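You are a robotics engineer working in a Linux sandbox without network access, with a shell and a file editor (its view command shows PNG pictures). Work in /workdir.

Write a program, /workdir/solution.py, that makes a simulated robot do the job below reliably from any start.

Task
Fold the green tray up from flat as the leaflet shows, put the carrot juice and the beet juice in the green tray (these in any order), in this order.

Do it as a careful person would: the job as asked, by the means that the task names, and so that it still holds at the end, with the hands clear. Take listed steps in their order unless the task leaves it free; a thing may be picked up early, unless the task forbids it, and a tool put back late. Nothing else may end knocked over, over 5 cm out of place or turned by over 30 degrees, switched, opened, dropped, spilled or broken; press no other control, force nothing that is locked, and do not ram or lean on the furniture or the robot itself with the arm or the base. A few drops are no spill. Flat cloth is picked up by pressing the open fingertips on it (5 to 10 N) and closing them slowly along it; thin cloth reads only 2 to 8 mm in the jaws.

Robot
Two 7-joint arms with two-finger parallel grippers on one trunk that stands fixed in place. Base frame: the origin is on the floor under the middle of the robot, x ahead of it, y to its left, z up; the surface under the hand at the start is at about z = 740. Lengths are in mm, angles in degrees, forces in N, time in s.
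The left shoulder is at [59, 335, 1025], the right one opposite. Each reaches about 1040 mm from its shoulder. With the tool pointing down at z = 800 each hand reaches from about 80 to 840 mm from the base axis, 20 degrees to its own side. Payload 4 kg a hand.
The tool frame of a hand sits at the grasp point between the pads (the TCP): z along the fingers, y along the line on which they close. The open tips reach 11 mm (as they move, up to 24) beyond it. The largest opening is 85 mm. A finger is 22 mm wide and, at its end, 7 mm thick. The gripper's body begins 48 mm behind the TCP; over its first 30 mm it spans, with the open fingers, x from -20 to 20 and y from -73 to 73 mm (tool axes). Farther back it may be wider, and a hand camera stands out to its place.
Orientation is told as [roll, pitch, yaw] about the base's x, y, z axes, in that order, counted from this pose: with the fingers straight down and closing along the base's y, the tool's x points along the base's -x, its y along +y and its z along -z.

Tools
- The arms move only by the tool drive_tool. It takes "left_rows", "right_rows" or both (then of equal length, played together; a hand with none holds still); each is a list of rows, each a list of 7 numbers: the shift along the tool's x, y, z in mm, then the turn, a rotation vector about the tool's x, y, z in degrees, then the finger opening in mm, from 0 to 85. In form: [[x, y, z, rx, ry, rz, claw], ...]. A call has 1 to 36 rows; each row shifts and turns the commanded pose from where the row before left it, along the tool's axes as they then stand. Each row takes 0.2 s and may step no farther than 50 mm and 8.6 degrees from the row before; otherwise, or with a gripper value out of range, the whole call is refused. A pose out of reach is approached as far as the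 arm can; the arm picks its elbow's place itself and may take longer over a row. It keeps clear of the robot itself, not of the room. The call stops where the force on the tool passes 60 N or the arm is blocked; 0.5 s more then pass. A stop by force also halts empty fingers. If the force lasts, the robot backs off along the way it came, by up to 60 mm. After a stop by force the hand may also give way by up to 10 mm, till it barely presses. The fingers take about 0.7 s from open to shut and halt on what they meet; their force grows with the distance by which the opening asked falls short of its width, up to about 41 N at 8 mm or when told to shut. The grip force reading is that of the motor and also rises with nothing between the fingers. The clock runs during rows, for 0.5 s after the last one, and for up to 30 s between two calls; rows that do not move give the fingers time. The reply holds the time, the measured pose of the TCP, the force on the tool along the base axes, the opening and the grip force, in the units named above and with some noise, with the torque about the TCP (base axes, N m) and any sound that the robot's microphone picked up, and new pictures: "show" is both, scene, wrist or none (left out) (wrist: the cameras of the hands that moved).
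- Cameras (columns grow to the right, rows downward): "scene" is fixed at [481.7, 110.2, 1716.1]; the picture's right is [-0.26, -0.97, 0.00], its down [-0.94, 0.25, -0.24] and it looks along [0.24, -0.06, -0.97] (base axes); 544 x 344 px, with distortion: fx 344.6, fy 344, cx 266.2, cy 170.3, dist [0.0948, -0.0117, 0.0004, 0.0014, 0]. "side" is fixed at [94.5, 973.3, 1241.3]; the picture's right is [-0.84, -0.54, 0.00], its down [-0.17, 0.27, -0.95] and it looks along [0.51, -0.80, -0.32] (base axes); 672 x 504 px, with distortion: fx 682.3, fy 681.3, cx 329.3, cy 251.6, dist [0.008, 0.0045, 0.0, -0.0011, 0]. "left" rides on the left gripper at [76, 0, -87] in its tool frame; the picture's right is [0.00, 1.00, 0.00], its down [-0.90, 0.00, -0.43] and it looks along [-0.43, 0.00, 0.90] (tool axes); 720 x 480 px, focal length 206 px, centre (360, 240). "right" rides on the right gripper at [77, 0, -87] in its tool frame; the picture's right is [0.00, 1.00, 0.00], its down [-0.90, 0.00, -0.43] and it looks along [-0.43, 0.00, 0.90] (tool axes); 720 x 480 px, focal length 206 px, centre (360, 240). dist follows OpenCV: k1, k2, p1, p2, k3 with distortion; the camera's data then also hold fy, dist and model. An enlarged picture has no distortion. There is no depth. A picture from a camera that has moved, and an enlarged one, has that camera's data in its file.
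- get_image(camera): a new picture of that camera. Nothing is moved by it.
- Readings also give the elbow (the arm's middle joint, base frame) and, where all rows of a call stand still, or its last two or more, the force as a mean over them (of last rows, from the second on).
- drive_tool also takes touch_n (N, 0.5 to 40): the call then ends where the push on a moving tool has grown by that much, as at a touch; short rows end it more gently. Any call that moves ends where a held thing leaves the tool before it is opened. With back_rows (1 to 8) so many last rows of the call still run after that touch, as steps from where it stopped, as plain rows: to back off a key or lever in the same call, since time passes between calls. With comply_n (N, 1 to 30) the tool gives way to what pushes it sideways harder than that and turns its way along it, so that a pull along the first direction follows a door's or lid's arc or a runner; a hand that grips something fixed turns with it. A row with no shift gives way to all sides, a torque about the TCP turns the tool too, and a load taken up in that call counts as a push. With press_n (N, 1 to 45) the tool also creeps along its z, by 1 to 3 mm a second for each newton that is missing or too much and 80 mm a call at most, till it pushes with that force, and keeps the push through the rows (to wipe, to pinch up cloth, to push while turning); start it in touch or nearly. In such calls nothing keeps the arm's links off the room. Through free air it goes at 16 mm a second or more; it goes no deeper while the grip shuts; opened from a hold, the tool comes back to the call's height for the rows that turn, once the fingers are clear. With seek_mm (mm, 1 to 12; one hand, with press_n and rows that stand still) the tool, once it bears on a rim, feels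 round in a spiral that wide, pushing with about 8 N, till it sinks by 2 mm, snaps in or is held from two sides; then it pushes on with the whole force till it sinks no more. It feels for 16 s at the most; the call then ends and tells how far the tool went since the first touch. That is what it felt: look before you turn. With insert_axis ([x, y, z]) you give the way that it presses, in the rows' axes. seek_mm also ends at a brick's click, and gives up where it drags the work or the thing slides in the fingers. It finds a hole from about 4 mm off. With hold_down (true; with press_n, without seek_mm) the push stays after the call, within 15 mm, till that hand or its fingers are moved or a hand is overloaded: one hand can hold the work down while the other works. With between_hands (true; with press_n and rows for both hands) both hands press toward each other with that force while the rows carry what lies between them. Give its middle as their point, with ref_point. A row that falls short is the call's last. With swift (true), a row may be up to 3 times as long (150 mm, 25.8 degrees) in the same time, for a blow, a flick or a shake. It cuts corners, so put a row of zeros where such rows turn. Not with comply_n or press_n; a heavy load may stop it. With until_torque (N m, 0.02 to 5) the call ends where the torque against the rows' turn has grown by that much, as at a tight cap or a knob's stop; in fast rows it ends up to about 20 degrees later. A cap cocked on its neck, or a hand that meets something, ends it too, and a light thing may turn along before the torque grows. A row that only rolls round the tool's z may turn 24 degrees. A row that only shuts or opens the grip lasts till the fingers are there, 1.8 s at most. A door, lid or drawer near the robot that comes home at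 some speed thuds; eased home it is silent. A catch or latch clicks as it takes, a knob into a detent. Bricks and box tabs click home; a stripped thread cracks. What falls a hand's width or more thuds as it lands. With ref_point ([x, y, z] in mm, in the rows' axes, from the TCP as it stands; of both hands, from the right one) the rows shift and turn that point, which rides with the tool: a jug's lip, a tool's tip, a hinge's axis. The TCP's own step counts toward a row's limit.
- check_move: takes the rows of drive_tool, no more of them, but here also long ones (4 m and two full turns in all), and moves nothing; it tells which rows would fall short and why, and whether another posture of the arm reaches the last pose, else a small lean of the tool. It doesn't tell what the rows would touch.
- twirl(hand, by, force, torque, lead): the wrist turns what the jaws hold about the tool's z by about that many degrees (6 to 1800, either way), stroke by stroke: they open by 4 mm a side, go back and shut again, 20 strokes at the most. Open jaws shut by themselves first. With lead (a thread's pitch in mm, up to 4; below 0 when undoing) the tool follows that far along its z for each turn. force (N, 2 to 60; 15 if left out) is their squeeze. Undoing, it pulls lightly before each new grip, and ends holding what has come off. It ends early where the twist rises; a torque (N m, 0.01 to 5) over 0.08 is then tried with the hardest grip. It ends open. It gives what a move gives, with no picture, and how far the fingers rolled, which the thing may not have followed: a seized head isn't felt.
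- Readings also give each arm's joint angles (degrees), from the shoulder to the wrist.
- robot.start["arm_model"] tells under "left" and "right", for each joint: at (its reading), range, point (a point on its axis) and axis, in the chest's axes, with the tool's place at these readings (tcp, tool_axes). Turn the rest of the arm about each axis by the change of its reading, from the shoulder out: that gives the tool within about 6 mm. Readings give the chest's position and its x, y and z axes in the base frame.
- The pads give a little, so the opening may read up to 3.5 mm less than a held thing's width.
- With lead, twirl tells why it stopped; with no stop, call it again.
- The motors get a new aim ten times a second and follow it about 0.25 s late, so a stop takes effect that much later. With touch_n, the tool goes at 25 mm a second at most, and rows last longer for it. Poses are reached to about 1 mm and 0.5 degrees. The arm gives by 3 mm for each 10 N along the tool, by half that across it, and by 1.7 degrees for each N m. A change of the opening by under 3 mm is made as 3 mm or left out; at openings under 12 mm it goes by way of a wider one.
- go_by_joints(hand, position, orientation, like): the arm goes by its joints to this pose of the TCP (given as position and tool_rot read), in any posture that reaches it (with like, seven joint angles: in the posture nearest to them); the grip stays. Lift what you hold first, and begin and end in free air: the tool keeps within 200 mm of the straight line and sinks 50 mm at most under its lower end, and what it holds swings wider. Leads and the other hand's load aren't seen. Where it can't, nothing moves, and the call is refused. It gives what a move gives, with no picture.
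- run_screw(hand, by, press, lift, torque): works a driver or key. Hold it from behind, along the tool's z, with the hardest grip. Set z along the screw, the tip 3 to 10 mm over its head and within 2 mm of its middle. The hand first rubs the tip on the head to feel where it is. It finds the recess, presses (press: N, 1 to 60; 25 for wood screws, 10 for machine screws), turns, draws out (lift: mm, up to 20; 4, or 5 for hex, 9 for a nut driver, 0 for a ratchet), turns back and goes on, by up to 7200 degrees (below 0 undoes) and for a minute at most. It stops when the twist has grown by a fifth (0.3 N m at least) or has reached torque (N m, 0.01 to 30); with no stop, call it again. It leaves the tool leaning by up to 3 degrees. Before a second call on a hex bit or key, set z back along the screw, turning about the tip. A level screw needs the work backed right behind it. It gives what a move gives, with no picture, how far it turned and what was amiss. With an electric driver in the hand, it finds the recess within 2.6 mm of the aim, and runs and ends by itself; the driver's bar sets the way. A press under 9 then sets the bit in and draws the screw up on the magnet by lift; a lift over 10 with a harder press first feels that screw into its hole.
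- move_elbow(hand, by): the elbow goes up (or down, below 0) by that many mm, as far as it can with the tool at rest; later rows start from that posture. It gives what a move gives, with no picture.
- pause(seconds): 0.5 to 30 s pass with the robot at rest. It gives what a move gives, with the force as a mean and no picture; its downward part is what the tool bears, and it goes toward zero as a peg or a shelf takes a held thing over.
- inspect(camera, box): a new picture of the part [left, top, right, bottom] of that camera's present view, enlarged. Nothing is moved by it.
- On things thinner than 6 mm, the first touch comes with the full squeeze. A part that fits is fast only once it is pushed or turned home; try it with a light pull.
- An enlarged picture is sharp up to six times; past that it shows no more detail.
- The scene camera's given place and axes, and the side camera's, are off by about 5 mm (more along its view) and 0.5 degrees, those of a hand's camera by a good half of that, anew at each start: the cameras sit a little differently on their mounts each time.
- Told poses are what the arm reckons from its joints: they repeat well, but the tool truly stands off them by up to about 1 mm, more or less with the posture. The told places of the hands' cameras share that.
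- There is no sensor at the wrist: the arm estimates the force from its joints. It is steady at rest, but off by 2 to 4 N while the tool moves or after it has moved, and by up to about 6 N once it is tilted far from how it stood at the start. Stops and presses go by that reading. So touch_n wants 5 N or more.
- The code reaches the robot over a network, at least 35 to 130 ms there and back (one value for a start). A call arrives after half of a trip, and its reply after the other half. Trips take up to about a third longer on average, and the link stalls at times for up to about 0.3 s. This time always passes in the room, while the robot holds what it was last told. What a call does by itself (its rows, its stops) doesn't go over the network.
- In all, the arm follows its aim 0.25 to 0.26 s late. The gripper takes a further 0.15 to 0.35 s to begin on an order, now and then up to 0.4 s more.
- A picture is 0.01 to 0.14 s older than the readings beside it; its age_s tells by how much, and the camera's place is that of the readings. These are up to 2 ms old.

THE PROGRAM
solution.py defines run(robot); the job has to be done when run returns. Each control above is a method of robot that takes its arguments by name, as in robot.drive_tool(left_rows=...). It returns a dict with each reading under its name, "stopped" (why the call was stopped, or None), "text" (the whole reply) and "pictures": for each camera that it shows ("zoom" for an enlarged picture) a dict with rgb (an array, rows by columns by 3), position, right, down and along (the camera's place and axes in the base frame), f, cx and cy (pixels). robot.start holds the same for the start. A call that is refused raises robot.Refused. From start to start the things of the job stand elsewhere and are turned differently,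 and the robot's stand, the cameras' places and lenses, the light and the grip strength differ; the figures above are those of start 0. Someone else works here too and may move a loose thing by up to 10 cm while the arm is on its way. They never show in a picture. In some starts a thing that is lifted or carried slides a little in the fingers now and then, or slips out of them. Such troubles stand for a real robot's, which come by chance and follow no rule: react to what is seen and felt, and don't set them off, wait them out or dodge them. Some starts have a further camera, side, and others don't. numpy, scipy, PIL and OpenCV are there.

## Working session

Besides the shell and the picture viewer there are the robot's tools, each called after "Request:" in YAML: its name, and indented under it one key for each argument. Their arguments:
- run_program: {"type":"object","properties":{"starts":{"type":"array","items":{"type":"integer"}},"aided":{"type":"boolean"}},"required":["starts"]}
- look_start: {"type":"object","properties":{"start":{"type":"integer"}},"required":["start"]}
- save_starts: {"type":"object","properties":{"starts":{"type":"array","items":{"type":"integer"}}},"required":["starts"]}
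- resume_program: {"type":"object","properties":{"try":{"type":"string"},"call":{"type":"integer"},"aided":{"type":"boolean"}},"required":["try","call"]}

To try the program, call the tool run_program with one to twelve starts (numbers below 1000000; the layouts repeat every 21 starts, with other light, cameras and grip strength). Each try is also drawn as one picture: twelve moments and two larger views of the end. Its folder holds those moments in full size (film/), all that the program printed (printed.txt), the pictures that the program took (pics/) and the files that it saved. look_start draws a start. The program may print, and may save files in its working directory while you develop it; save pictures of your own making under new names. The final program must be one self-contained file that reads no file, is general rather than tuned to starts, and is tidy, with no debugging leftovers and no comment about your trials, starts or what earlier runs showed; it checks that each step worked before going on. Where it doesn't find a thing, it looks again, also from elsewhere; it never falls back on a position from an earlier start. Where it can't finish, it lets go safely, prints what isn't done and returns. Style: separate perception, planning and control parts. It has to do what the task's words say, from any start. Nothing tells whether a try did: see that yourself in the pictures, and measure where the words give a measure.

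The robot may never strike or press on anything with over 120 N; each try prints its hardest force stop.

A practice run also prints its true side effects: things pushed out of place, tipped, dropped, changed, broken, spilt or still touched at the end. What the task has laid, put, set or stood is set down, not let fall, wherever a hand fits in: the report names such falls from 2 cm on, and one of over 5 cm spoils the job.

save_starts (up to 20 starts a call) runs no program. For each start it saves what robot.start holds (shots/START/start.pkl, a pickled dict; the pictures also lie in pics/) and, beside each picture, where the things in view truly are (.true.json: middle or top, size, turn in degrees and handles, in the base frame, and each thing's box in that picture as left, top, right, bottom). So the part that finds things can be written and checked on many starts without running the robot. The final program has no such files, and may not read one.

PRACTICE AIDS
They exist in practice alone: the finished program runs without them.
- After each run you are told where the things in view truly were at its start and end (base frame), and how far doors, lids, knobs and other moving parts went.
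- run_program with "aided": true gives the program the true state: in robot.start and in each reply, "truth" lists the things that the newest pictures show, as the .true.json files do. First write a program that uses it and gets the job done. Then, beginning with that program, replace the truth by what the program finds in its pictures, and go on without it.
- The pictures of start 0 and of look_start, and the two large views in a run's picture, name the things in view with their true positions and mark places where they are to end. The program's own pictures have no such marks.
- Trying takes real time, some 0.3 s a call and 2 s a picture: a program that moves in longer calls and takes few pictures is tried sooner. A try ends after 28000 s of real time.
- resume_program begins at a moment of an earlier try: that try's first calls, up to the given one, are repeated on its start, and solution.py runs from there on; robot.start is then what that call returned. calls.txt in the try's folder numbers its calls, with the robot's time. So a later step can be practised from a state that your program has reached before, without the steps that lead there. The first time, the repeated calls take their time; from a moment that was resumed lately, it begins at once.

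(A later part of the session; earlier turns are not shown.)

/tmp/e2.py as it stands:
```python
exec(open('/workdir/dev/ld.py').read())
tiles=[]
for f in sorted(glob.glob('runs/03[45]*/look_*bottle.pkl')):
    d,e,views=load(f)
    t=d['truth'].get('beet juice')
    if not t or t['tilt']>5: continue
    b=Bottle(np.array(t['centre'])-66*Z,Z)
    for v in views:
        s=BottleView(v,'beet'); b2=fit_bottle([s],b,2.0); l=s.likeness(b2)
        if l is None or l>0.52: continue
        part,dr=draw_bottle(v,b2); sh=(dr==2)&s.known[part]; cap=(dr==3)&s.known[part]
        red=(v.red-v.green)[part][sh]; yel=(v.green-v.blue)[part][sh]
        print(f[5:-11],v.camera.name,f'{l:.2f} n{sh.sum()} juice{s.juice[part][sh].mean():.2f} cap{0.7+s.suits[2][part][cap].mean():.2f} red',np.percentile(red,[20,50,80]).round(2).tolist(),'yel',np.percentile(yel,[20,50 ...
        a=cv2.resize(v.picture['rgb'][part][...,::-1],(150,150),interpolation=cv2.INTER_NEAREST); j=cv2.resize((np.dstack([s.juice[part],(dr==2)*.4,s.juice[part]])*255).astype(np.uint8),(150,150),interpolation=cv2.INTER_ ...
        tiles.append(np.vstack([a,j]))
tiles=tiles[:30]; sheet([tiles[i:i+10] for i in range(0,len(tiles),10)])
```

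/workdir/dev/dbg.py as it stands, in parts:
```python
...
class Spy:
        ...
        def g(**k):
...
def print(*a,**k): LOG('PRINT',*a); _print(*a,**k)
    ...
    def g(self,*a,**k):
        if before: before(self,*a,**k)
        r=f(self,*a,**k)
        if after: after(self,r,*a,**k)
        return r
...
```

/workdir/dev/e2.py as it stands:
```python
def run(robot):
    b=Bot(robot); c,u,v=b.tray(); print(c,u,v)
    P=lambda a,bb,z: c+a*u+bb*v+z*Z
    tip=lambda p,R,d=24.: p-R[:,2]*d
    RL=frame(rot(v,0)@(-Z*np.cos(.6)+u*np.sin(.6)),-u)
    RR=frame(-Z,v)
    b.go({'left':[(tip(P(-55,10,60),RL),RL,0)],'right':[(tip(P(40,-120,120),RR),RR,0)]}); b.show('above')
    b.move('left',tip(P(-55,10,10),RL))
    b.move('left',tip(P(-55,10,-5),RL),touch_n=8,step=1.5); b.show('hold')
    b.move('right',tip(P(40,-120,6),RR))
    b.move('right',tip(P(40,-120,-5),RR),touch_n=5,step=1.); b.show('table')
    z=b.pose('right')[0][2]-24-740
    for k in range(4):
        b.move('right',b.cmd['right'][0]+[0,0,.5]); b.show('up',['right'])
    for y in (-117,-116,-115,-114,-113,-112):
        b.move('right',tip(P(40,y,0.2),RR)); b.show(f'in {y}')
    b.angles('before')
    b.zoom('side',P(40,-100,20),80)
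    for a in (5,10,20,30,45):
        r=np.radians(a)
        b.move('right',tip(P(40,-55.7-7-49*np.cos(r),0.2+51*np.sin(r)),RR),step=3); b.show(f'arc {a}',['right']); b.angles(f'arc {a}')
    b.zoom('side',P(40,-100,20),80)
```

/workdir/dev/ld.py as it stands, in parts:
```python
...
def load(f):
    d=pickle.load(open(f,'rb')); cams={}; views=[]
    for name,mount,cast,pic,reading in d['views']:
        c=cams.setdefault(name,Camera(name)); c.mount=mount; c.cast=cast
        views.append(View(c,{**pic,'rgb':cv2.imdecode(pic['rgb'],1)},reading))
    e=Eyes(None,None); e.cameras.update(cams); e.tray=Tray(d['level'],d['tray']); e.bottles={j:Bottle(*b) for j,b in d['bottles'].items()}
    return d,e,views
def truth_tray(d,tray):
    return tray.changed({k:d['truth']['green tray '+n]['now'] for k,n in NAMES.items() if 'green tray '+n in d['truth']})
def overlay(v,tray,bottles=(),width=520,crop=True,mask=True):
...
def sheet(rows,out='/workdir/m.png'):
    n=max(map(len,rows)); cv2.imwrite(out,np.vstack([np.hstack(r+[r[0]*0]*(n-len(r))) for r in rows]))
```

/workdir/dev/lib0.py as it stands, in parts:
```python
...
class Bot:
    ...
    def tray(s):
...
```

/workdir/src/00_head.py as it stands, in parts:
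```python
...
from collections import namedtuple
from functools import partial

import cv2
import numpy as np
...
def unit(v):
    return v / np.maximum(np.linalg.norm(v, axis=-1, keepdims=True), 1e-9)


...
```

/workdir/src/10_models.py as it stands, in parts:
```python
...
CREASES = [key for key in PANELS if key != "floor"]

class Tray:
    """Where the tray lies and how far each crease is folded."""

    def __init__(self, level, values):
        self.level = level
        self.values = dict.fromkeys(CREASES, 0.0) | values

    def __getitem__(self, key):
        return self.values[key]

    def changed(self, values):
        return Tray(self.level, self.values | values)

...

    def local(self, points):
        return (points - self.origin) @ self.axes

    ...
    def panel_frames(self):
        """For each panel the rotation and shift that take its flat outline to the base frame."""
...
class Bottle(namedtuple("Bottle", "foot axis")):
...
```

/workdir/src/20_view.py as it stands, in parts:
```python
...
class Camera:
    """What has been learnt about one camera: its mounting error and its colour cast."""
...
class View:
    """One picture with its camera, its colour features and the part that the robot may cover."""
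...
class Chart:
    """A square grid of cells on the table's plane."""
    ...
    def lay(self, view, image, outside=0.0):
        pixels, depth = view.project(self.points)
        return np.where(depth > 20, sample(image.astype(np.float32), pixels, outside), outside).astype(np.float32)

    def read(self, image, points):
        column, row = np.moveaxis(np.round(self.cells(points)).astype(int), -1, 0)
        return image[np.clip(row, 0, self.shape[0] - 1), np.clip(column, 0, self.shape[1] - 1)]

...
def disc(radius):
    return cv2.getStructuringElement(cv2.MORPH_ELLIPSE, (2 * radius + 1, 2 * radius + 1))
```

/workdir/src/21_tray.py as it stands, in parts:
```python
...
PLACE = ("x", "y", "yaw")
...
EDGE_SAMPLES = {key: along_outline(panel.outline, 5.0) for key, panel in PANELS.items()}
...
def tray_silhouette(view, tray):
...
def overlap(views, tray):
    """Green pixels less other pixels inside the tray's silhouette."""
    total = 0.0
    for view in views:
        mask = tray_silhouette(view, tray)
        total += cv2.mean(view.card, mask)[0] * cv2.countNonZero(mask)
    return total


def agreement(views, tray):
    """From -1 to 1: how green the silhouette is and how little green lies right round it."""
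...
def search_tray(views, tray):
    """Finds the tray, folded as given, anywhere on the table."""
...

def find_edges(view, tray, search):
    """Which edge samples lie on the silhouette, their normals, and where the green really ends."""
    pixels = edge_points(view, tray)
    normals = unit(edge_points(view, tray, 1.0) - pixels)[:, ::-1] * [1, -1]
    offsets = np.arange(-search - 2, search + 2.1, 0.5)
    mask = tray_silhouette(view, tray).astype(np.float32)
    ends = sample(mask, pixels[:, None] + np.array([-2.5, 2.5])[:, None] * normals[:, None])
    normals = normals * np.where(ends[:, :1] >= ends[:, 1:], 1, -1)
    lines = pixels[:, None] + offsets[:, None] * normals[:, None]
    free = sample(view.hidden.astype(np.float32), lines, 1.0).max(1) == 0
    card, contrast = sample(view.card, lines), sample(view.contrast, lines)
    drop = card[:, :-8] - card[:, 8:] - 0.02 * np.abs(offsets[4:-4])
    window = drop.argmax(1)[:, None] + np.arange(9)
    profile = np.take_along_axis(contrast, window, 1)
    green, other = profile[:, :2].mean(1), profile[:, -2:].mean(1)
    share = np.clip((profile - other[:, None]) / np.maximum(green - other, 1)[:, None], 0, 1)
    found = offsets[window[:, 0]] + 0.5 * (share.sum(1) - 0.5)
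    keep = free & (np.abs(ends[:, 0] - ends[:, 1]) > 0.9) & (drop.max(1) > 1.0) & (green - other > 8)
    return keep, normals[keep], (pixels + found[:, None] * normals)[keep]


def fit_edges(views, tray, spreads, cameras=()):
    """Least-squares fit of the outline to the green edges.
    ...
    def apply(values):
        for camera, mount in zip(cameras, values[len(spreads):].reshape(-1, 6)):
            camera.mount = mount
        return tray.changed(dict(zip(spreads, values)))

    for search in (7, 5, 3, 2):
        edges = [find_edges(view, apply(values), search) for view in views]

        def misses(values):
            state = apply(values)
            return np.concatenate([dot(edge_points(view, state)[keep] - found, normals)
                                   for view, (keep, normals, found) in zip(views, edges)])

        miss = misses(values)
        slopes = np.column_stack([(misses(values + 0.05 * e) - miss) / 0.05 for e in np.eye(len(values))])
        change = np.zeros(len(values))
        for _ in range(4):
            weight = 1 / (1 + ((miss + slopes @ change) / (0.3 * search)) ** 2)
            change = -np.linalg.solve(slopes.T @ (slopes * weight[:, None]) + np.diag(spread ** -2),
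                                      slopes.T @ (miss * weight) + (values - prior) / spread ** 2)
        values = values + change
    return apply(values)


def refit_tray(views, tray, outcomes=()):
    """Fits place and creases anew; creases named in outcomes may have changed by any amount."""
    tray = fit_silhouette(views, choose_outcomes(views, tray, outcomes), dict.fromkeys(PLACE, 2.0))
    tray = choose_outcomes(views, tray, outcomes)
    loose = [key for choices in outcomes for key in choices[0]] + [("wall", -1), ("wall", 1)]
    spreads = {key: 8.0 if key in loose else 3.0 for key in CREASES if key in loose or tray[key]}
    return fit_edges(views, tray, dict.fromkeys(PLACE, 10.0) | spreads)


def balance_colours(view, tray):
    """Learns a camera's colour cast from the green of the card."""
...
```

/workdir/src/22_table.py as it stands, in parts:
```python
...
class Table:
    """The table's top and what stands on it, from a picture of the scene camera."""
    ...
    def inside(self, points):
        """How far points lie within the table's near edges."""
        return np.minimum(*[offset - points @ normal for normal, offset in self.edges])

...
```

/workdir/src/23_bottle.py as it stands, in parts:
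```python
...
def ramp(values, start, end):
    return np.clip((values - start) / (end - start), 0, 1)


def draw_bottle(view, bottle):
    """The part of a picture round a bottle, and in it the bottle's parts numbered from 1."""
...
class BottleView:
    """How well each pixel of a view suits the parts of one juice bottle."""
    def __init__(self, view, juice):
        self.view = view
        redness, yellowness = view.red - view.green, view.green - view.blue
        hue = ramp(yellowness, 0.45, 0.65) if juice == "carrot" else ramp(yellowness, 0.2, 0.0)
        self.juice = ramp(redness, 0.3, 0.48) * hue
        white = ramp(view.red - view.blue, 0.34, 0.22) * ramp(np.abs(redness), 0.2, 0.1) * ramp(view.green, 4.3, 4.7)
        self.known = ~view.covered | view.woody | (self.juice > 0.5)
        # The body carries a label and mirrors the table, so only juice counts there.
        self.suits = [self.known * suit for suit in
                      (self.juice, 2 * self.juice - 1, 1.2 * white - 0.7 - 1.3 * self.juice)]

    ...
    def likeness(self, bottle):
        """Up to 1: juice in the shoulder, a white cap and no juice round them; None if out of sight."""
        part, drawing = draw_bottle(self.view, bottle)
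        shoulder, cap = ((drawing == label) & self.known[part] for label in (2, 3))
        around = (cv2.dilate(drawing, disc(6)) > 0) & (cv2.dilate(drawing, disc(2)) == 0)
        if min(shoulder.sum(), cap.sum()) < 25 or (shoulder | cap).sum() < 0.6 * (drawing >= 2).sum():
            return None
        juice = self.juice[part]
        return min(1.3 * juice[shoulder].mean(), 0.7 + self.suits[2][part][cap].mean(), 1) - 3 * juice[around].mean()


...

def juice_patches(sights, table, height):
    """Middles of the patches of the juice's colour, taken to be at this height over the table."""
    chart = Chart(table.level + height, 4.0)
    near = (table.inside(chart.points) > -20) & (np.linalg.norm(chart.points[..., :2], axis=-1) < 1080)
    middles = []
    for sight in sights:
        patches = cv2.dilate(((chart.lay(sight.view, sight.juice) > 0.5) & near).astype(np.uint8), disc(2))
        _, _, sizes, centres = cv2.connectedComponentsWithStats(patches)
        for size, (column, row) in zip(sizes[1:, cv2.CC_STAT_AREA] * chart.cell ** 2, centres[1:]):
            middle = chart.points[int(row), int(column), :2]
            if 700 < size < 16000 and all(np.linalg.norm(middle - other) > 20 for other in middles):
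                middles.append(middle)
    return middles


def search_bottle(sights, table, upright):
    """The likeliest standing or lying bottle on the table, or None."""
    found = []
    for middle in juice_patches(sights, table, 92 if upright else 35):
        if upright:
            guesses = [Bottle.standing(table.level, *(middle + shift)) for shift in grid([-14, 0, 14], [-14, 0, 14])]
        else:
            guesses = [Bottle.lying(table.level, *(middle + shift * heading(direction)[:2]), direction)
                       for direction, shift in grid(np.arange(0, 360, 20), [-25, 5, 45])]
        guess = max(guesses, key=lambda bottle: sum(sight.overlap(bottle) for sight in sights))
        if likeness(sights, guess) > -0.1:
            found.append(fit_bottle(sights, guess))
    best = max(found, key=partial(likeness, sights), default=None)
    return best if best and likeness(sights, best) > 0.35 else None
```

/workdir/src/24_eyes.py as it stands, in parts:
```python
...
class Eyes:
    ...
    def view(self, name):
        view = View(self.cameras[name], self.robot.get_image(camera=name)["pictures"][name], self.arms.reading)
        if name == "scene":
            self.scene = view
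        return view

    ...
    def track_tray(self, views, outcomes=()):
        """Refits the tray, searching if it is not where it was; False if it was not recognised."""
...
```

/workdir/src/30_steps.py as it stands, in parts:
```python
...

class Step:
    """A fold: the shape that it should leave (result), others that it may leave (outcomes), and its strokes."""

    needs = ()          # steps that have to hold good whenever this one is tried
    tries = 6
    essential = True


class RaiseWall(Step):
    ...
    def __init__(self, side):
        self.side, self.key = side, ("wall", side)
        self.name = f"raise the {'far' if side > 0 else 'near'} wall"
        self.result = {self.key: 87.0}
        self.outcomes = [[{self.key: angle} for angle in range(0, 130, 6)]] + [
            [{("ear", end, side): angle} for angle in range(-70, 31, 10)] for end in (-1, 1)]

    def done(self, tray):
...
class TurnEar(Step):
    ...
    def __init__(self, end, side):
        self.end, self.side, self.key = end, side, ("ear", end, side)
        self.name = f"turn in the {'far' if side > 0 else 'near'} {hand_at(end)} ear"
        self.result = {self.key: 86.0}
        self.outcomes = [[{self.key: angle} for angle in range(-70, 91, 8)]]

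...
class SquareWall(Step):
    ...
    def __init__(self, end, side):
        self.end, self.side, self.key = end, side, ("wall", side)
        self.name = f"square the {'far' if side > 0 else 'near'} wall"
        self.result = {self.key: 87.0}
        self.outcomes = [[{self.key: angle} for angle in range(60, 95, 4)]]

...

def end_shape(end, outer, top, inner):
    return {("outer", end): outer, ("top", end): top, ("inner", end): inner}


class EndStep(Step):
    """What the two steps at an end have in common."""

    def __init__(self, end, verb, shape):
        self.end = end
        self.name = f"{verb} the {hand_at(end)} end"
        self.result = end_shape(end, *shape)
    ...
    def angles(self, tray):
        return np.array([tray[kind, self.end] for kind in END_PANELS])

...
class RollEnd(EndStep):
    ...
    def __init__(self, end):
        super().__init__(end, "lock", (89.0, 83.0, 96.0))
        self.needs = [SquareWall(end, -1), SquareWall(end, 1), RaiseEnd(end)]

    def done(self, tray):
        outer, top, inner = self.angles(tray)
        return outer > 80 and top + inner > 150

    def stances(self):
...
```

```bash
cd /workdir && python3 - <<'E'
p='src/23_bottle.py'; s=open(p).read()
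s=s.replace('''        self.juice = ramp(redness, 0.3, 0.48) * hue
''','''        self.juice = self.shoulder = ramp(redness, 0.3, 0.48) * hue
        if juice == "beet":         # seen at a slant, the dark shoulder mirrors the table and looks dull
            dull = ramp(redness, 0.1, 0.2) * ramp(redness - yellowness, -0.1, 0.04) * ramp(redness, 0.7, 0.5)
            self.shoulder = np.maximum(self.juice, 0.7 * dull)
''')
s=s.replace("(self.juice, 2 * self.juice - 1, 1.2","(self.juice, 2 * self.shoulder - 1, 1.2")
s=s.replace('''        juice = self.juice[part]
        return min(1.3 * juice[shoulder].mean(), 0.7 + self.suits[2][part][cap].mean(), 1) - 3 * juice[around].mean()
''','''        inside = min(1.3 * self.shoulder[part][shoulder].mean(), 0.7 + self.suits[2][part][cap].mean(), 1)
        return inside - 3 * self.juice[part][around].mean()
''')
s=s.replace("chart.lay(sight.view, sight.juice) > 0.5","chart.lay(sight.view, sight.shoulder) > 0.5")
open(p,'w').write(s)
E
python3 dev/t_bot.py; sed -i 's/l>0.52/l>0.62/' /tmp/e2.py; python3 /tmp/e2.py | cut -c1-80
```

```text
scene carrot 41 like [0.72, 0.78, 0.93] err [ 7.7 13.5 17.4]
scene beet 41 like [0.62, 0.94, 1.0] err [ 8.1 13.5 18.5]
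left carrot 21 like [0.72, 0.75, 0.92] err [ 4.8 60.3 66.2]
left beet 7 like [0.73, 0.83, 1.0] err [ 6.1 77.1 78.8]
right carrot 11 like [0.21, 0.89, 0.98] err [ 3.2 10.6 19.8]
right beet 14 like [0.51, 0.98, 1.0] err [ 6.1 16.  23.9]
0 scene beet 0.95 8.96 True (0.44, array([ 886.8, -535.9,  766. ]), np.False_)
1 scene beet 1.0 4.27 True (0.4, array([ 934.5, -385. ,  806. ]), np.True_)
1 left carrot 0.9 58.91 False None
2 right beet None 83.25 False None
3 scene beet 0.94 2.92 True (0.4, array([ 907.8, -523.9,  766. ]), np.False_)
3 right beet None 283.08 False (0.47, array([ 941.3, -241.2,  766. ]), np.False_)
4 scene beet 1.0 8.2 True (0.5, array([ 957.2, -134.6,  766. ]), np.False_)
5 scene beet 0.87 9.52 True (0.37, array([ 953., -491.,  766.]), np.False_)
6 scene carrot 0.81 17.35 True None
6 scene beet 1.0 14.11 True (0.43, array([ 905.6, -514.9,  766. ]), np.False_)
6 right beet 0.51 23.9 True None
7 right beet None 334.45 False (0.4, array([ 965., -114.,  766.]), np.False_)
8 scene beet 0.91 12.26 True (0.35, array([ 890.8, -296. ,  766. ]), np.False_)
9 scene beet 1.0 4.07 True (0.39, array([ 962.5, -277.4,  766. ]), np.False_)
9 left beet 1.0 78.82 False None
10 left carrot None 80.99 False None
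10 right beet None 68.21 False None
11 scene beet 1.0 9.8 True (0.36, array([ 930.5, -319.2,  806. ]), np.True_)
11 left carrot 0.92 None None None
13 scene beet 1.0 6.27 True (0.35, array([ 928. , -393.5,  806. ]), np.True_)
14 left carrot 0.96 55.57 False None
15 scene beet 1.0 5.26 True (0.39, array([ 946.5, -389.9,  766. ]), np.False_)
15 right beet None 389.15 False (0.47, array([1007.8, -380. ,  766. ]), np.False_)
16 scene beet 1.0 6.62 True (0.5, array([1098. ,   -7.2,  806. ]), np.True_)
17 scene beet 1.0 13.53 True (0.45, array([ 999.3, -137.8,  766. ]), np.False_)
18 scene beet 1.0 5.84 True (0.42, array([ 900.1, -284.9,  766. ]), np.False_)
18 right beet None 228.51 False (0.64, array([ 984.5, -291.4,  766. ]), np.False_)
19 right beet None 568.23 True (0.37, array([ 634.5, -649.8,  806. ]), np.True_)
20 scene beet 1.0 8.1 True (0.42, array([ 918.5, -231.5,  806. ]), np.True_)
20 left carrot 0.72 None None None
20 left beet None 318.13 False (0.44, array([ 941.8, -271.9,  766. ]), np.False_)
20 right beet 1.0 3.05 True (0.7, array([1010.2, -265.8,  766. ]), np.False_)
21 scene beet 1.0 13.04 True (0.4, array([ 914.1, -244.9,  766. ]), np.False_)
21 right carrot 0.96 None None None
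21 right beet 1.0 4.58 True (0.48, array([ 975.5, -241.4,  766. ]), np.False_)
22 scene beet 1.0 18.5 True (0.37, array([ 904.5, -429. ,  766. ]), np.False_)
23 right carrot 0.98 19.78 True None
23 right beet 0.98 17.61 True (0.64, array([1021.5,  -28. ,  766. ]), np.False_)
24 scene beet 0.97 6.33 True (0.35, array([ 927., -235.,  806.]), np.True_)
24 right beet 1.0 6.56 True (0.56, array([ 992.7, -250.4,  766. ]), np.False_)
26 scene beet 0.93 6.25 True (0.4, array([1076.8, -269.5,  806. ]), np.True_)
26 left beet None 376.09 False (0.46, array([ 934.2, -308. ,  766. ]), np.False_)
26 right beet None 68.46 False None
27 left beet None 283.36 False (0.47, array([ 940.8, -257.7,  766. ]), np.False_)
27 right carrot 0.21 None None None
28 scene beet 1.0 3.91 True (0.52, array([1064.8,  -54.1,  766. ]), np.False_)
28 right beet None 327.89 False (0.52, array([ 960.2, -109. ,  766. ]), np.False_)
29 right beet 1.0 5.62 True (0.38, array([ 928.5, -284.4,  766. ]), np.False_)
30 left beet 1.0 75.99 False None
31 scene beet 0.94 11.54 True (0.43, array([ 954.1, -338.7,  766. ]), np.False_)
34 scene beet 1.0 7.99 True (0.39, array([ 911.5, -384.4,  766. ]), np.False_)
34 left carrot 1.0 63.55 False None
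35 scene beet 0.94 14.87 True (0.37, array([ 887.5, -393.2,  766. ]), np.False_)
35 left carrot 1.0 66.22 False None
36 scene beet 1.0 10.43 True (0.4, array([ 969.8, -375.9,  766. ]), np.False_)
36 right beet None 86.43 False None
37 scene beet 0.94 4.32 True (0.41, array([913.3, -62.8, 766. ]), np.False_)
37 right beet 1.0 7.98 True (0.55, array([969.5, -43.6, 766. ]), np.False_)
38 left carrot 1.0 None None None
39 scene beet 0.94 13.12 True (0.44, array([ 911.5, -303.4,  766. ]), np.False_)
40 scene beet 1.0 13.81 True (0.4, array([ 965., -308.,  766.]), np.False_)
035_start25/look_309 left 0.49 n1526 juice0.03 cap1.17 red [0.15, 0.24, 0.32] ye
035_start25/look_331 left 0.39 n2290 juice0.63 cap0.39 red [0.34, 0.44, 0.58] ye
035_start33/look_394 scene 0.60 n220 juice0.05 cap1.19 red [0.17, 0.23, 0.33] ye
035_start33/look_399 scene 0.60 n220 juice0.05 cap1.19 red [0.17, 0.23, 0.33] ye
035_start33/look_421 scene 0.60 n220 juice0.05 cap1.19 red [0.17, 0.23, 0.34] ye
035_start33/look_426 scene 0.60 n220 juice0.05 cap1.19 red [0.17, 0.23, 0.34] ye
035_start33/look_436 scene 0.59 n220 juice0.05 cap1.19 red [0.17, 0.23, 0.34] ye
035_start33/look_441 scene 0.59 n220 juice0.05 cap1.19 red [0.17, 0.23, 0.34] ye
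035_start37/look_403 scene 0.57 n272 juice0.15 cap1.19 red [0.06, 0.21, 0.36] ye
035_start37/look_408 scene 0.57 n272 juice0.15 cap1.19 red [0.06, 0.21, 0.36] ye
035_start40/look_367 left 0.59 n2005 juice0.64 cap0.59 red [0.33, 0.47, 0.69] ye
```

```bash
cd /workdir && python3 - <<'E'
p='src/23_bottle.py'; s=open(p).read()
s=s.replace('''        white = ramp(view.red - view.blue, 0.34, 0.22) * ramp(np.abs(redness), 0.2, 0.1) * ramp(view.green, 4.3, 4.7)
''','''        self.white = ramp(view.red - view.blue, 0.34, 0.22) * ramp(abs(redness), 0.2, 0.1) * ramp(view.green, 4.3, 4.7)
''').replace("1.2 * white - 0.7","1.2 * self.white - 0.7")
s=s.replace('''        inside = min(1.3 * self.shoulder[part][shoulder].mean(), 0.7 + self.suits[2][part][cap].mean(), 1)
        return inside - 3 * self.juice[part][around].mean()
''','''        inside = min(1.3 * self.shoulder[part][shoulder].mean(), 0.7 + self.suits[2][part][cap].mean(), 1)
        return inside - 2.5 * self.shoulder[part][around].mean() - 0.5 * self.white[part][around].mean()
''').replace("a white cap and no juice round them","a white cap and neither round them")
open(p,'w').write(s)
E
python3 dev/t_bot.py; python3 /tmp/e2.py | cut -c1-80
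```

```text
scene carrot 41 like [0.6, 0.76, 0.91] err [ 7.7 13.5 17.4]
scene beet 41 like [0.59, 0.87, 0.94] err [ 8.1 13.5 18.5]
left carrot 21 like [0.53, 0.59, 0.83] err [ 4.1 11.5 63.5]
left beet 7 like [0.56, 0.67, 0.93] err [4.2 7.8 9. ]
right carrot 11 like [0.03, 0.64, 0.82] err [ 3.1 11.7 19.8]
right beet 14 like [0.35, 0.85, 0.89] err [ 6.5 16.5 66.8]
1 left carrot 0.74 None None None
2 right beet None 83.25 False None
6 scene carrot 0.68 17.35 True None
6 right beet 0.35 None None None
9 left beet 0.89 None None None
10 right beet None 68.21 False None
11 left carrot 0.8 None None None
12 right carrot 0.92 None None None
14 left carrot 0.87 None None None
18 right beet None 228.51 False (0.38, array([ 984.5, -291.4,  766. ]), np.False_)
20 left carrot 0.53 None None None
21 right carrot 0.85 None None None
21 right beet 0.94 66.85 False None
22 scene beet 1.0 18.5 True None
22 left carrot 0.57 None None None
23 right carrot 0.72 19.78 True None
23 right beet 0.84 17.61 True (0.55, array([1021.5,  -28. ,  766. ]), np.False_)
26 right beet None 68.46 False None
27 right carrot 0.03 None None None
30 left beet 0.95 None None None
34 left carrot 0.92 63.55 False None
35 left carrot 0.9 None None None
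37 right beet 0.93 7.98 True (0.37, array([969.5, -43.6, 766. ]), np.False_)
38 left carrot 0.92 None None None
035_start25/look_309 left 0.49 n1526 juice0.03 cap1.17 red [0.15, 0.24, 0.32] ye
035_start25/look_331 left 0.30 n2290 juice0.63 cap0.39 red [0.34, 0.44, 0.58] ye
035_start33/look_394 scene 0.60 n220 juice0.05 cap1.19 red [0.17, 0.23, 0.33] ye
035_start33/look_399 scene 0.60 n220 juice0.05 cap1.19 red [0.17, 0.23, 0.33] ye
035_start33/look_421 scene 0.60 n220 juice0.05 cap1.19 red [0.17, 0.23, 0.34] ye
035_start33/look_426 scene 0.60 n220 juice0.05 cap1.19 red [0.17, 0.23, 0.34] ye
035_start33/look_436 scene 0.59 n220 juice0.05 cap1.19 red [0.17, 0.23, 0.34] ye
035_start33/look_441 scene 0.59 n220 juice0.05 cap1.19 red [0.17, 0.23, 0.34] ye
035_start33/look_449 right 0.62 n1468 juice0.45 cap1.18 red [0.19, 0.36, 0.55] y
035_start37/look_403 scene 0.57 n272 juice0.15 cap1.19 red [0.06, 0.21, 0.36] ye
035_start37/look_408 scene 0.57 n272 juice0.15 cap1.19 red [0.06, 0.21, 0.36] ye
035_start40/look_367 left 0.59 n2005 juice0.64 cap0.59 red [0.33, 0.47, 0.69] ye
```

```bash
cd /workdir && cat > /tmp/e3.py <<'E'
exec(open('/workdir/dev/ld.py').read())
tiles=[]
for n,cam,j in((1,'left','carrot'),(9,'left','beet'),(11,'left','carrot'),(12,'right','carrot'),(21,'right','beet'),(34,'left','carrot')):
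    s=pickle.load(open(f'/workdir/shots/{n}/start.pkl','rb'))
    T={t['name']:t for t in json.load(open(f'/workdir/shots/{n}/pics/000_scene.true.json'))['things']}
    v=View(Camera('scene'),s['pictures']['scene'],s)
    tr=search_tray([v],Tray(740.,{'x':0,'y':0,'yaw':-90.})); balance_colours(v,tr); tr=fit_edges([v],tr,dict.fromkeys(PLACE,10.))
    tb=Table(v,tr); w=View(Camera(cam),s['pictures'][cam],s); balance_colours(w,tr); sg=BottleView(w,j)
    c=np.array(T[j+' juice']['centre']); print(n,c,[m-c[:2] for m in juice_patches([sg],tb,92) if np.linalg.norm(m-c[:2])<150])
    tiles.append(overlay(w,tr,[Bottle(c-66*Z,Z)],crop=False))
sheet([tiles[:3],tiles[3:]])
E
python3 /tmp/e3.py
```

```text
1 [856.   5. 806.] [array([-56.,   3.])]
9 [875.  93. 806.] [array([-51.,  11.])]
11 [824.  71. 806.] [array([-48.,  13.])]
12 [541. 174. 806.] [array([-13., -46.])]
21 [ 784. -115.  807.] [array([-36.,  -5.]), array([  80., -117.])]
34 [791. -39. 806.] [array([-35.,  11.])]
```

View /workdir/m.png

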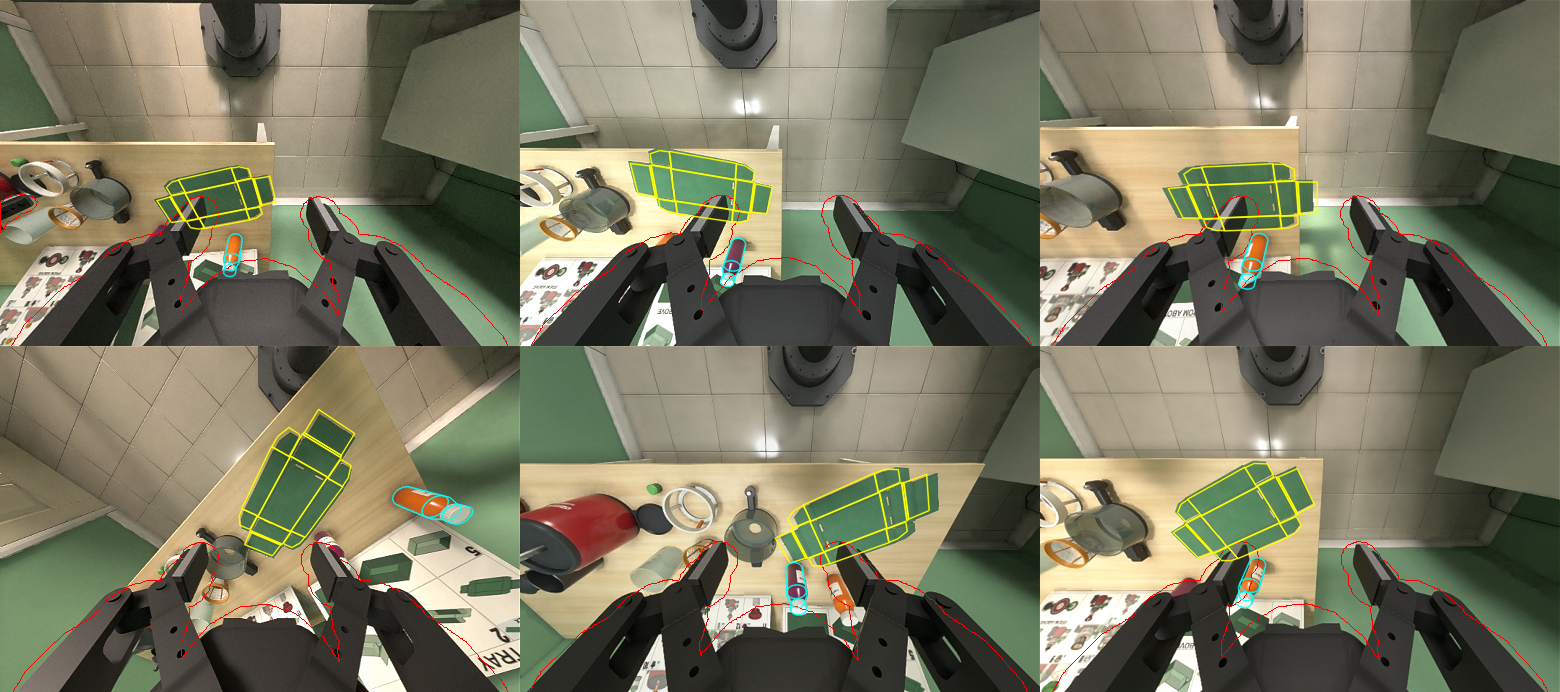

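```bash
cd /workdir && python3 - <<'E'
def sub(p,a,b):
    s=open(p).read(); assert s.count(a)==1,(p,a,s.count(a)); open(p,'w').write(s.replace(a,b))
p='src/23_bottle.py'
sub(p,'''def juice_patches(sights, table, height):
    """Middles of the patches of the juice's colour, taken to be at this height over the table."""
    chart = Chart(table.level + height, 4.0)
    near = (table.inside(chart.points) > -20) & (np.linalg.norm(chart.points[..., :2], axis=-1) < 1080)
    middles = []
    for sight in sights:
''','''def juice_patches(sights, table, heights):
    """Middles of the patches of the juice's colour, taken to be at these heights over the table."""
    middles = []
    for height, sight in product(heights, sights):
        chart = Chart(table.level + height, 4.0)
        near = (table.inside(chart.points) > -20) & (np.linalg.norm(chart.points[..., :2], axis=-1) < 1080)
''')
sub(p,"92 if upright else 35","(92, 60) if upright else (35,)")
sub('src/00_head.py',"from functools import partial\n","from functools import partial\nfrom itertools import product\n")

p='src/10_models.py'
sub(p,'''class Tray:
    """Where''','''def end_shape(end, outer, top, inner):
    return {("outer", end): outer, ("top", end): top, ("inner", end): inner}


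def locked_shape(end):
    return end_shape(end, 89.5, 84.0, 95.5) | {("ear", end, side): 90.0 for side in (-1, 1)}


class Tray:
    """Where''')
sub(p,'''    def local(self, points):
''','''    def locked(self, end):
        return self["outer", end] > 80 and self["top", end] + self["inner", end] > 150

    def settled_creases(self):
        """The angles that the locked ends leave no doubt about."""
        ends = [end for end in (-1, 1) if self.locked(end)]
        walls = {("wall", side): 88.0 for side in (-1, 1)} if len(ends) == 2 else {}
        return walls | {key: angle for end in ends for key, angle in locked_shape(end).items()}

    def local(self, points):
''')

p='src/21_tray.py'
sub(p,'''        mask = tray_silhouette(view, tray)
        inside.append(view.card[(cv2.erode(mask, disc(1)) > 0) & ~view.hidden])
        around.append(view.card[(cv2.dilate(mask, disc(6)) > cv2.dilate(mask, disc(2))) & ~view.hidden])
''','''        mask = tray_silhouette(view, tray)
        slack = int(np.clip(3 * view.picture["f"] / np.linalg.norm(view.position - tray.origin), 2, 8))
        band = cv2.dilate(mask, disc(slack + 4)) > cv2.dilate(mask, disc(slack))
        inside.append(view.card[(cv2.erode(mask, disc(1)) > 0) & ~view.hidden])
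        around.append(view.card[band & ~view.hidden])
''')
sub(p,'''def find_edges(view, tray, search):
    """Which edge samples lie on the silhouette, their normals, and where the green really ends."""
''','''def edge_trust(view, tray):
    """A weight for each edge sample: on a panel seen edge-on, the brown cut edge hides where the green ends."""
    frames = tray.panel_frames()
    facing = [np.abs(unit(points @ frames[key][0].T + frames[key][1] - view.position) @ frames[key][0][:, 2])
              for key, (points, _) in EDGE_SAMPLES.items()]
    return np.clip(np.concatenate(facing) / 0.6, 0.2, 1) ** 2


def find_edges(view, tray, search):
    """Which edge samples lie on the silhouette, their normals, and where the green really ends."""
''')
sub(p,'''        miss = misses(values)
''','''        trust = np.concatenate([edge_trust(view, apply(values))[keep] for view, (keep, _, _) in zip(views, edges)])
        miss = misses(values)
''')
sub(p,"weight = 1 / (1 +","weight = trust / (1 +")
sub(p,'''    loose = [key for choices in outcomes for key in choices[0]] + [("wall", -1), ("wall", 1)]
    spreads = {key: 8.0 if key in loose else 3.0 for key in CREASES if key in loose or tray[key]}
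    return fit_edges(views, tray, dict.fromkeys(PLACE, 10.0) | spreads)
''','''    settled, loose = tray.settled_creases(), [key for choices in outcomes for key in choices[0]]
    spreads = {key: 8.0 if key in loose or key[0] == "wall" else 3.0 for key in CREASES
               if key not in settled and (key in loose or tray[key])}
    return fit_edges(views, tray.changed(settled), dict.fromkeys(PLACE, 5.0) | spreads)
''')

p='src/30_steps.py'
sub(p,'''def end_shape(end, outer, top, inner):
    return {("outer", end): outer, ("top", end): top, ("inner", end): inner}


''','')
sub(p,'''        self.result = {self.key: 87.0}
        self.outcomes = [[{self.key: angle} for angle in range(0, 130, 6)]] + [
            [{("ear", end, side): angle} for angle in range(-70, 31, 10)] for end in (-1, 1)]
''','''        ears = [("ear", end, side) for end in (-1, 1)]      # pressing the wall flat bends them outwards
        self.result = {self.key: 87.0} | dict.fromkeys(ears, -37.0)
        self.outcomes = [choices(self.key, 0, 130, 6)] + [choices(ear, -60, 1, 10) for ear in ears]
''')
sub(p,"self.outcomes = [[{self.key: angle} for angle in range(-70, 91, 8)]]",'self.outcomes = [choices(self.key, -70, 91, 8), choices(("wall", side), 60, 95, 4)]')
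sub(p,"self.outcomes = [[{self.key: angle} for angle in range(60, 95, 4)]]",'self.outcomes = [choices(self.key, 60, 95, 4)]')
sub(p,'''class Step:
''','''def choices(key, *angles):
    return [{key: angle} for angle in range(*angles)]


class Step:
''')
sub(p,'''        outer, top, inner = self.angles(tray)
        return outer > 80 and top + inner > 150
''','''        return tray.locked(self.end)
''')
sub(p,"(89.0, 83.0, 96.0)","(89.5, 84.0, 95.5)")
E
cat > /tmp/fixears.py <<'E'
_load=load
def load(f):
    d,e,v=_load(f)
    ch={k:-37. for k in CREASES if k[0]=='ear' and 10<e.tray[k]<45}
    oc=d.get('outcomes',())
    if len(oc)==3:
        for c in oc[1:]: ch[list(c[0])[0]]=-37.
        d['outcomes']=[oc[0]]+[choices(list(c[0])[0],-60,1,10) for c in oc[1:]]
    if len(oc)==1 and list(oc[0][0])[0][0]=='ear': d['outcomes']=oc+[choices(('wall',list(oc[0][0])[0][2]),60,95,4)]
    e.tray=e.tray.changed(ch); return d,e,v
E
python3 dev/t_bot.py | head -20; python3 dev/t_track.py /tmp/fixears.py 'runs/035_*/look_*_tray.pkl'
```

```text
scene carrot 41 like [0.6, 0.76, 0.91] err [ 7.7 13.5 17.4]
scene beet 41 like [0.59, 0.87, 0.94] err [ 8.1 13.5 18.5]
left carrot 21 like [0.53, 0.59, 0.83] err [ 3.7 11.5 13.9]
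left beet 7 like [0.56, 0.67, 0.93] err [4.2 8.2 9. ]
right carrot 11 like [0.03, 0.64, 0.82] err [ 4.   9.4 19.8]
right beet 14 like [0.35, 0.85, 0.89] err [ 5.2 11.5 17.5]
2 right beet None 83.25 False None
6 scene carrot 0.68 17.35 True None
6 right beet 0.35 None None None
10 right beet None 68.21 False None
18 right beet None 228.51 False (0.38, array([ 984.5, -291.4,  766. ]), np.False_)
22 scene beet 1.0 18.5 True None
23 right carrot 0.72 19.78 True None
23 right beet 0.84 17.51 True (0.55, array([1021.5,  -28. ,  766. ]), np.False_)
26 right beet None 68.46 False None
27 right carrot 0.03 None None None
37 right beet 0.93 7.98 True (0.37, array([969.5, -43.6, 766. ]), np.False_)
035_start21 bias [-0.2 -0.3 -0.1] n 47
   look_066 O 2 True 0.95 [ 0.9 -0.3 -0.3] prior [-0.1 -3.5 -1.1] RFE=2/-38
   look_302 O 3 True 0.99 [-0.6  2.2 -0.2] prior [ 2.6  1.6 -0. ]
   look_426 O 3 True 0.96 [ 1.   2.4 -0.2] prior [-1.7  0.1  0.2]
   look_432   1 True 0.93 [1.1 3.  0. ] prior [ 0.6  2.2 -0.2]
   look_446   2 True 0.91 [-0.5  1.9  2.9] prior [2.  4.4 0.3]
   look_454   1 True 0.87 [ 0.9  4.9 -0. ] prior [ 6.2  7.5 -0.1]
   look_468   2 True 0.62 [1.  7.6 0. ] prior [5.7 6.1 0.5]
   look_475   1 True 0.79 [0.8 5.3 0.3] prior [ 5.8  7.9 -0.2]
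035_start25 bias [ 0.6 -0.2  0.5] n 30
   look_230 O 3 True 0.99 [-1.   4.4 -0.8] prior [ 1.  -0.  -0.8]
   look_239   2 True 0.95 [ 0.   3.5 -2.1] prior [-0.9  4.5 -0.7]
   look_301   1 True 0.92 [0.1 2.7 0.5] prior [ 0.9 -0.9  0. ]
   look_323   1 True 0.87 [0.1 2.6 0.6] prior [-0.5  0.2  0.2]
   look_337   2 True 0.77 [-0.5  0.   0.2] prior [0.6 4.1 1.2]
   look_345   1 True 0.79 [-0.1  2.3  0.7] prior [-0.2  0.4  0.2]
035_start30 bias [ 0.8  0.1 -0.1] n 31
   look_293   1 True 0.97 [-0.1  2.3 -0.2] prior [ 0.2  1.6 -0.1]
   look_307   2 True 0.96 [-0.1  2.1 -0.1] prior [-0.3  2.9 -0.4]
   look_315   1 True 0.95 [-0.1  2.1 -0.3] prior [ 0.1  3.3 -0.2]
035_start33 bias [-0.3  1.  -0.2] n 45
   look_366 O 3 True 0.96 [-3.6  0.4  0. ] prior [-3.   1.2  0.2]
   look_463   1 True 0.72 [ 0.4  1.5 -0.1] prior [ 0.5  0.9 -0.1]
035_start37 bias [-0.6 -0.4  0.1] n 36
   look_089   2 True 0.94 [-1.8 -0.   0.4] prior [1.2 0.4 0.9]
   look_317 O 3 True 0.97 [-2.4 -0.2  0.2] prior [ 0.4 -0.9  0.4]
   look_395   2 True 0.91 [-0.  -1.9 -0.2] prior [ 1.1 -0.7 -0.2]
   look_403   1 True 0.83 [ 0.4 -0.2  0.3] prior [ 1.9 -0.6  0.2]
035_start40 bias [-0.1 -1.3  0.1] n 37
   look_285   2 True 0.95 [ 0.3  3.4 -1.1] prior [-4.5 -1.1  0. ]
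   look_403   1 True 0.84 [0.7 0.1 0.3] prior [0.2 0.5 0.5]
rms [0.71, 1.12, 0.43] max [3.6 7.6 2.9] time 0.99
```

```bash
cd /workdir && cat > dev/oc.py <<'E'
exec(open('/workdir/dev/ld.py').read())
rows=[]
for f in sys.argv[1:]:
    d,e,views=load(f); ok=e.track_tray(views,d.get('outcomes',())); g=d['truth']['green tray']; true=np.array([*g['centre'][:2],(g['yaw']+180)%180-180])
    tt=truth_tray(d,e.tray).changed(dict(zip(PLACE,true)))
    print(f[-22:],ok,[round(float(agreement([v],e.tray)),2) for v in views],[round(float(agreement([v],tt)),2) for v in views],tt['wall',-1],tt['wall',1])
    r=[]
    for v in views[-2:]:
        r.append(overlay(v,tt,e.bottles.values(),width=400))
        v.picture={**v.picture,'rgb':np.dstack([(-v.card).clip(0)*200,v.card.clip(0)*200,v.hidden*120]).astype(np.uint8)}
        r.append(overlay(v,e.tray,width=400))
    rows.append(r)
sheet(rows)
E
python3 dev/oc.py runs/035_start25/look_230_tray.pkl runs/035_start25/look_239_tray.pkl runs/035_start21/look_468_tray.pkl runs/035_start21/look_475_tray.pkl
```

```text
rt25/look_230_tray.pkl True [0.96, 0.97, 0.99] [0.87, 0.96, 0.98] 86.9 86.2
rt25/look_239_tray.pkl True [0.94, 0.95] [0.9, 0.95] 86.9 86.2
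rt21/look_468_tray.pkl True [0.51, 0.19] [0.84, 0.4] 90.8 86.2
rt21/look_475_tray.pkl True [0.79] [0.77] 90.8 86.2
```

View /workdir/m.png

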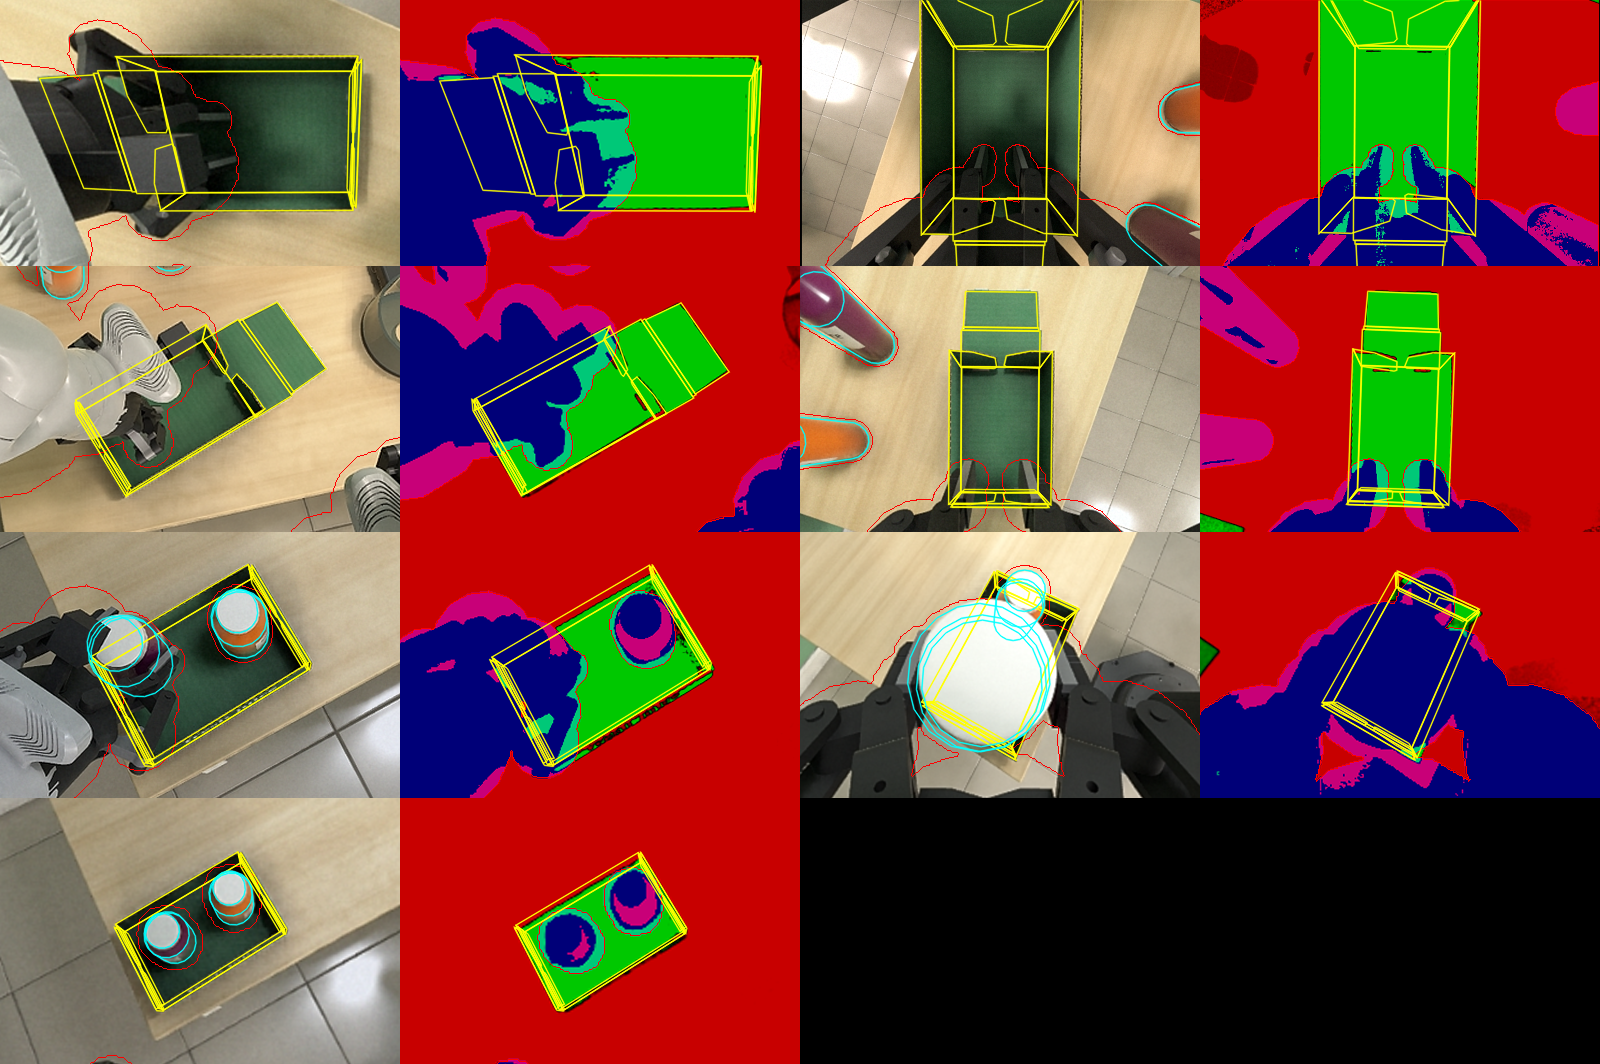

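```bash
cd /workdir && cat > /tmp/e4.py <<'E'
exec(open('/workdir/dev/ld.py').read())
for run in (21,25,30,33,37,40):
  acc={}
  for f in sorted(glob.glob(f'runs/035_start{run}/look_*_tray.pkl'))[10::2]:
    d,e,views=load(f); g=d['truth']['green tray']; true=np.array([*g['centre'][:2],(g['yaw']+180)%180-180])
    tt=truth_tray(d,e.tray).changed(dict(zip(PLACE,true)))
    for v in views:
        for b in e.bottles.values():
            part,dr=draw_bottle(v,b); v.hidden[part]|=cv2.dilate(dr,disc(4))>0
        m=tray_silhouette(v,tt); ins=(cv2.erode(m,disc(3))>0)&~v.hidden&(v.card<0); out=(cv2.dilate(m,disc(12))>cv2.dilate(m,disc(3)))&~v.hidden
        a=acc.setdefault(v.camera.name,[[],[],[]]); a[0].append(v.picture['rgb'][ins]); a[1].append(v.picture['rgb'][out]); a[2].append(v.picture['rgb'][(cv2.erode(m,disc(3))>0)&~v.hidden&(v.card>0)])
  for c,(i,o,gr) in acc.items():
    i,o,gr=np.vstack(i),np.vstack(o),np.vstack(gr)
    print(run,c,'missed %.3f'%(len(i)/len(gr)),'R pct',np.percentile(i[:,0],[10,50,75,90]),'| outside R pct',np.percentile(o[:,0],[.1,.5,2,10,50]),'| green R',np.percentile(gr[:,0],[2,10,50]))
E
python3 /tmp/e4.py
```

```text
21 scene missed 0.020 R pct [ 23.  66.  90. 125.] | outside R pct [ 56.  70.  87. 114. 150.] | green R [12. 21. 49.]
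21 left missed 0.012 R pct [ 25.  71. 116. 155.] | outside R pct [ 20.   25.   40.  115.4 187. ] | green R [ 4. 14. 38.]
21 right missed 0.010 R pct [ 26.  42.  82. 115.] | outside R pct [ 20.  23.  26.  67. 157.] | green R [ 4. 14. 33.]
25 scene missed 0.030 R pct [ 27.  82. 110. 137.] | outside R pct [ 41.9  76.   84.  108.  176. ] | green R [ 7. 22. 55.]
25 left missed 0.012 R pct [ 16.  75. 115. 146.] | outside R pct [ 29.  34.  48. 100. 195.] | green R [ 4. 11. 45.]
25 right missed 0.012 R pct [ 32.  75. 108. 129.] | outside R pct [ 23.3  34.   47.   88.  179. ] | green R [ 7. 15. 40.]
30 scene missed 0.010 R pct [ 49.  84. 105. 125.] | outside R pct [ 59.  64. 106. 122. 155.] | green R [18. 30. 52.]
30 left missed 0.015 R pct [ 25.   56.5  92.  122. ] | outside R pct [ 27.  31.  45. 129. 169.] | green R [ 6. 15. 39.]
30 right missed 0.011 R pct [ 32.  67.  93. 109.] | outside R pct [ 28.  32.  41. 101. 173.] | green R [ 9. 20. 40.]
33 scene missed 0.025 R pct [ 35.  71. 108. 152.] | outside R pct [ 37.5  49.   57.   81.  206. ] | green R [14. 27. 66.]
33 left missed 0.019 R pct [ 18.  49.  95. 147.] | outside R pct [ 16.  25.  42. 107. 230.] | green R [ 9. 18. 46.]
33 right missed 0.014 R pct [ 36.  77. 114. 146.] | outside R pct [ 32.  44.  60.  94. 224.] | green R [12. 21. 45.]
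37 scene missed 0.016 R pct [ 47.  84. 110. 128.] | outside R pct [ 87.  92. 102. 120. 183.] | green R [ 9. 28. 60.]
37 left missed 0.012 R pct [  1.  56.  90. 117.] | outside R pct [ 20.  29.  36.  94. 160.] | green R [ 2.  7. 29.]
37 right missed 0.016 R pct [ 32.  72.  93. 110.] | outside R pct [ 33.9  38.   56.  101.  180. ] | green R [ 6. 17. 40.]
40 scene missed 0.014 R pct [ 31.  68.  94. 116.] | outside R pct [ 49.  60.  82. 110. 146.] | green R [11. 24. 44.]
40 left missed 0.014 R pct [ 13.  53.  93. 119.] | outside R pct [  9.  16.  29.  95. 155.] | green R [ 3.  9. 31.]
40 right missed 0.012 R pct [ 25.  66.  95. 115.] | outside R pct [ 20.  24.  31.  66. 172.] | green R [ 5. 15. 37.]
```

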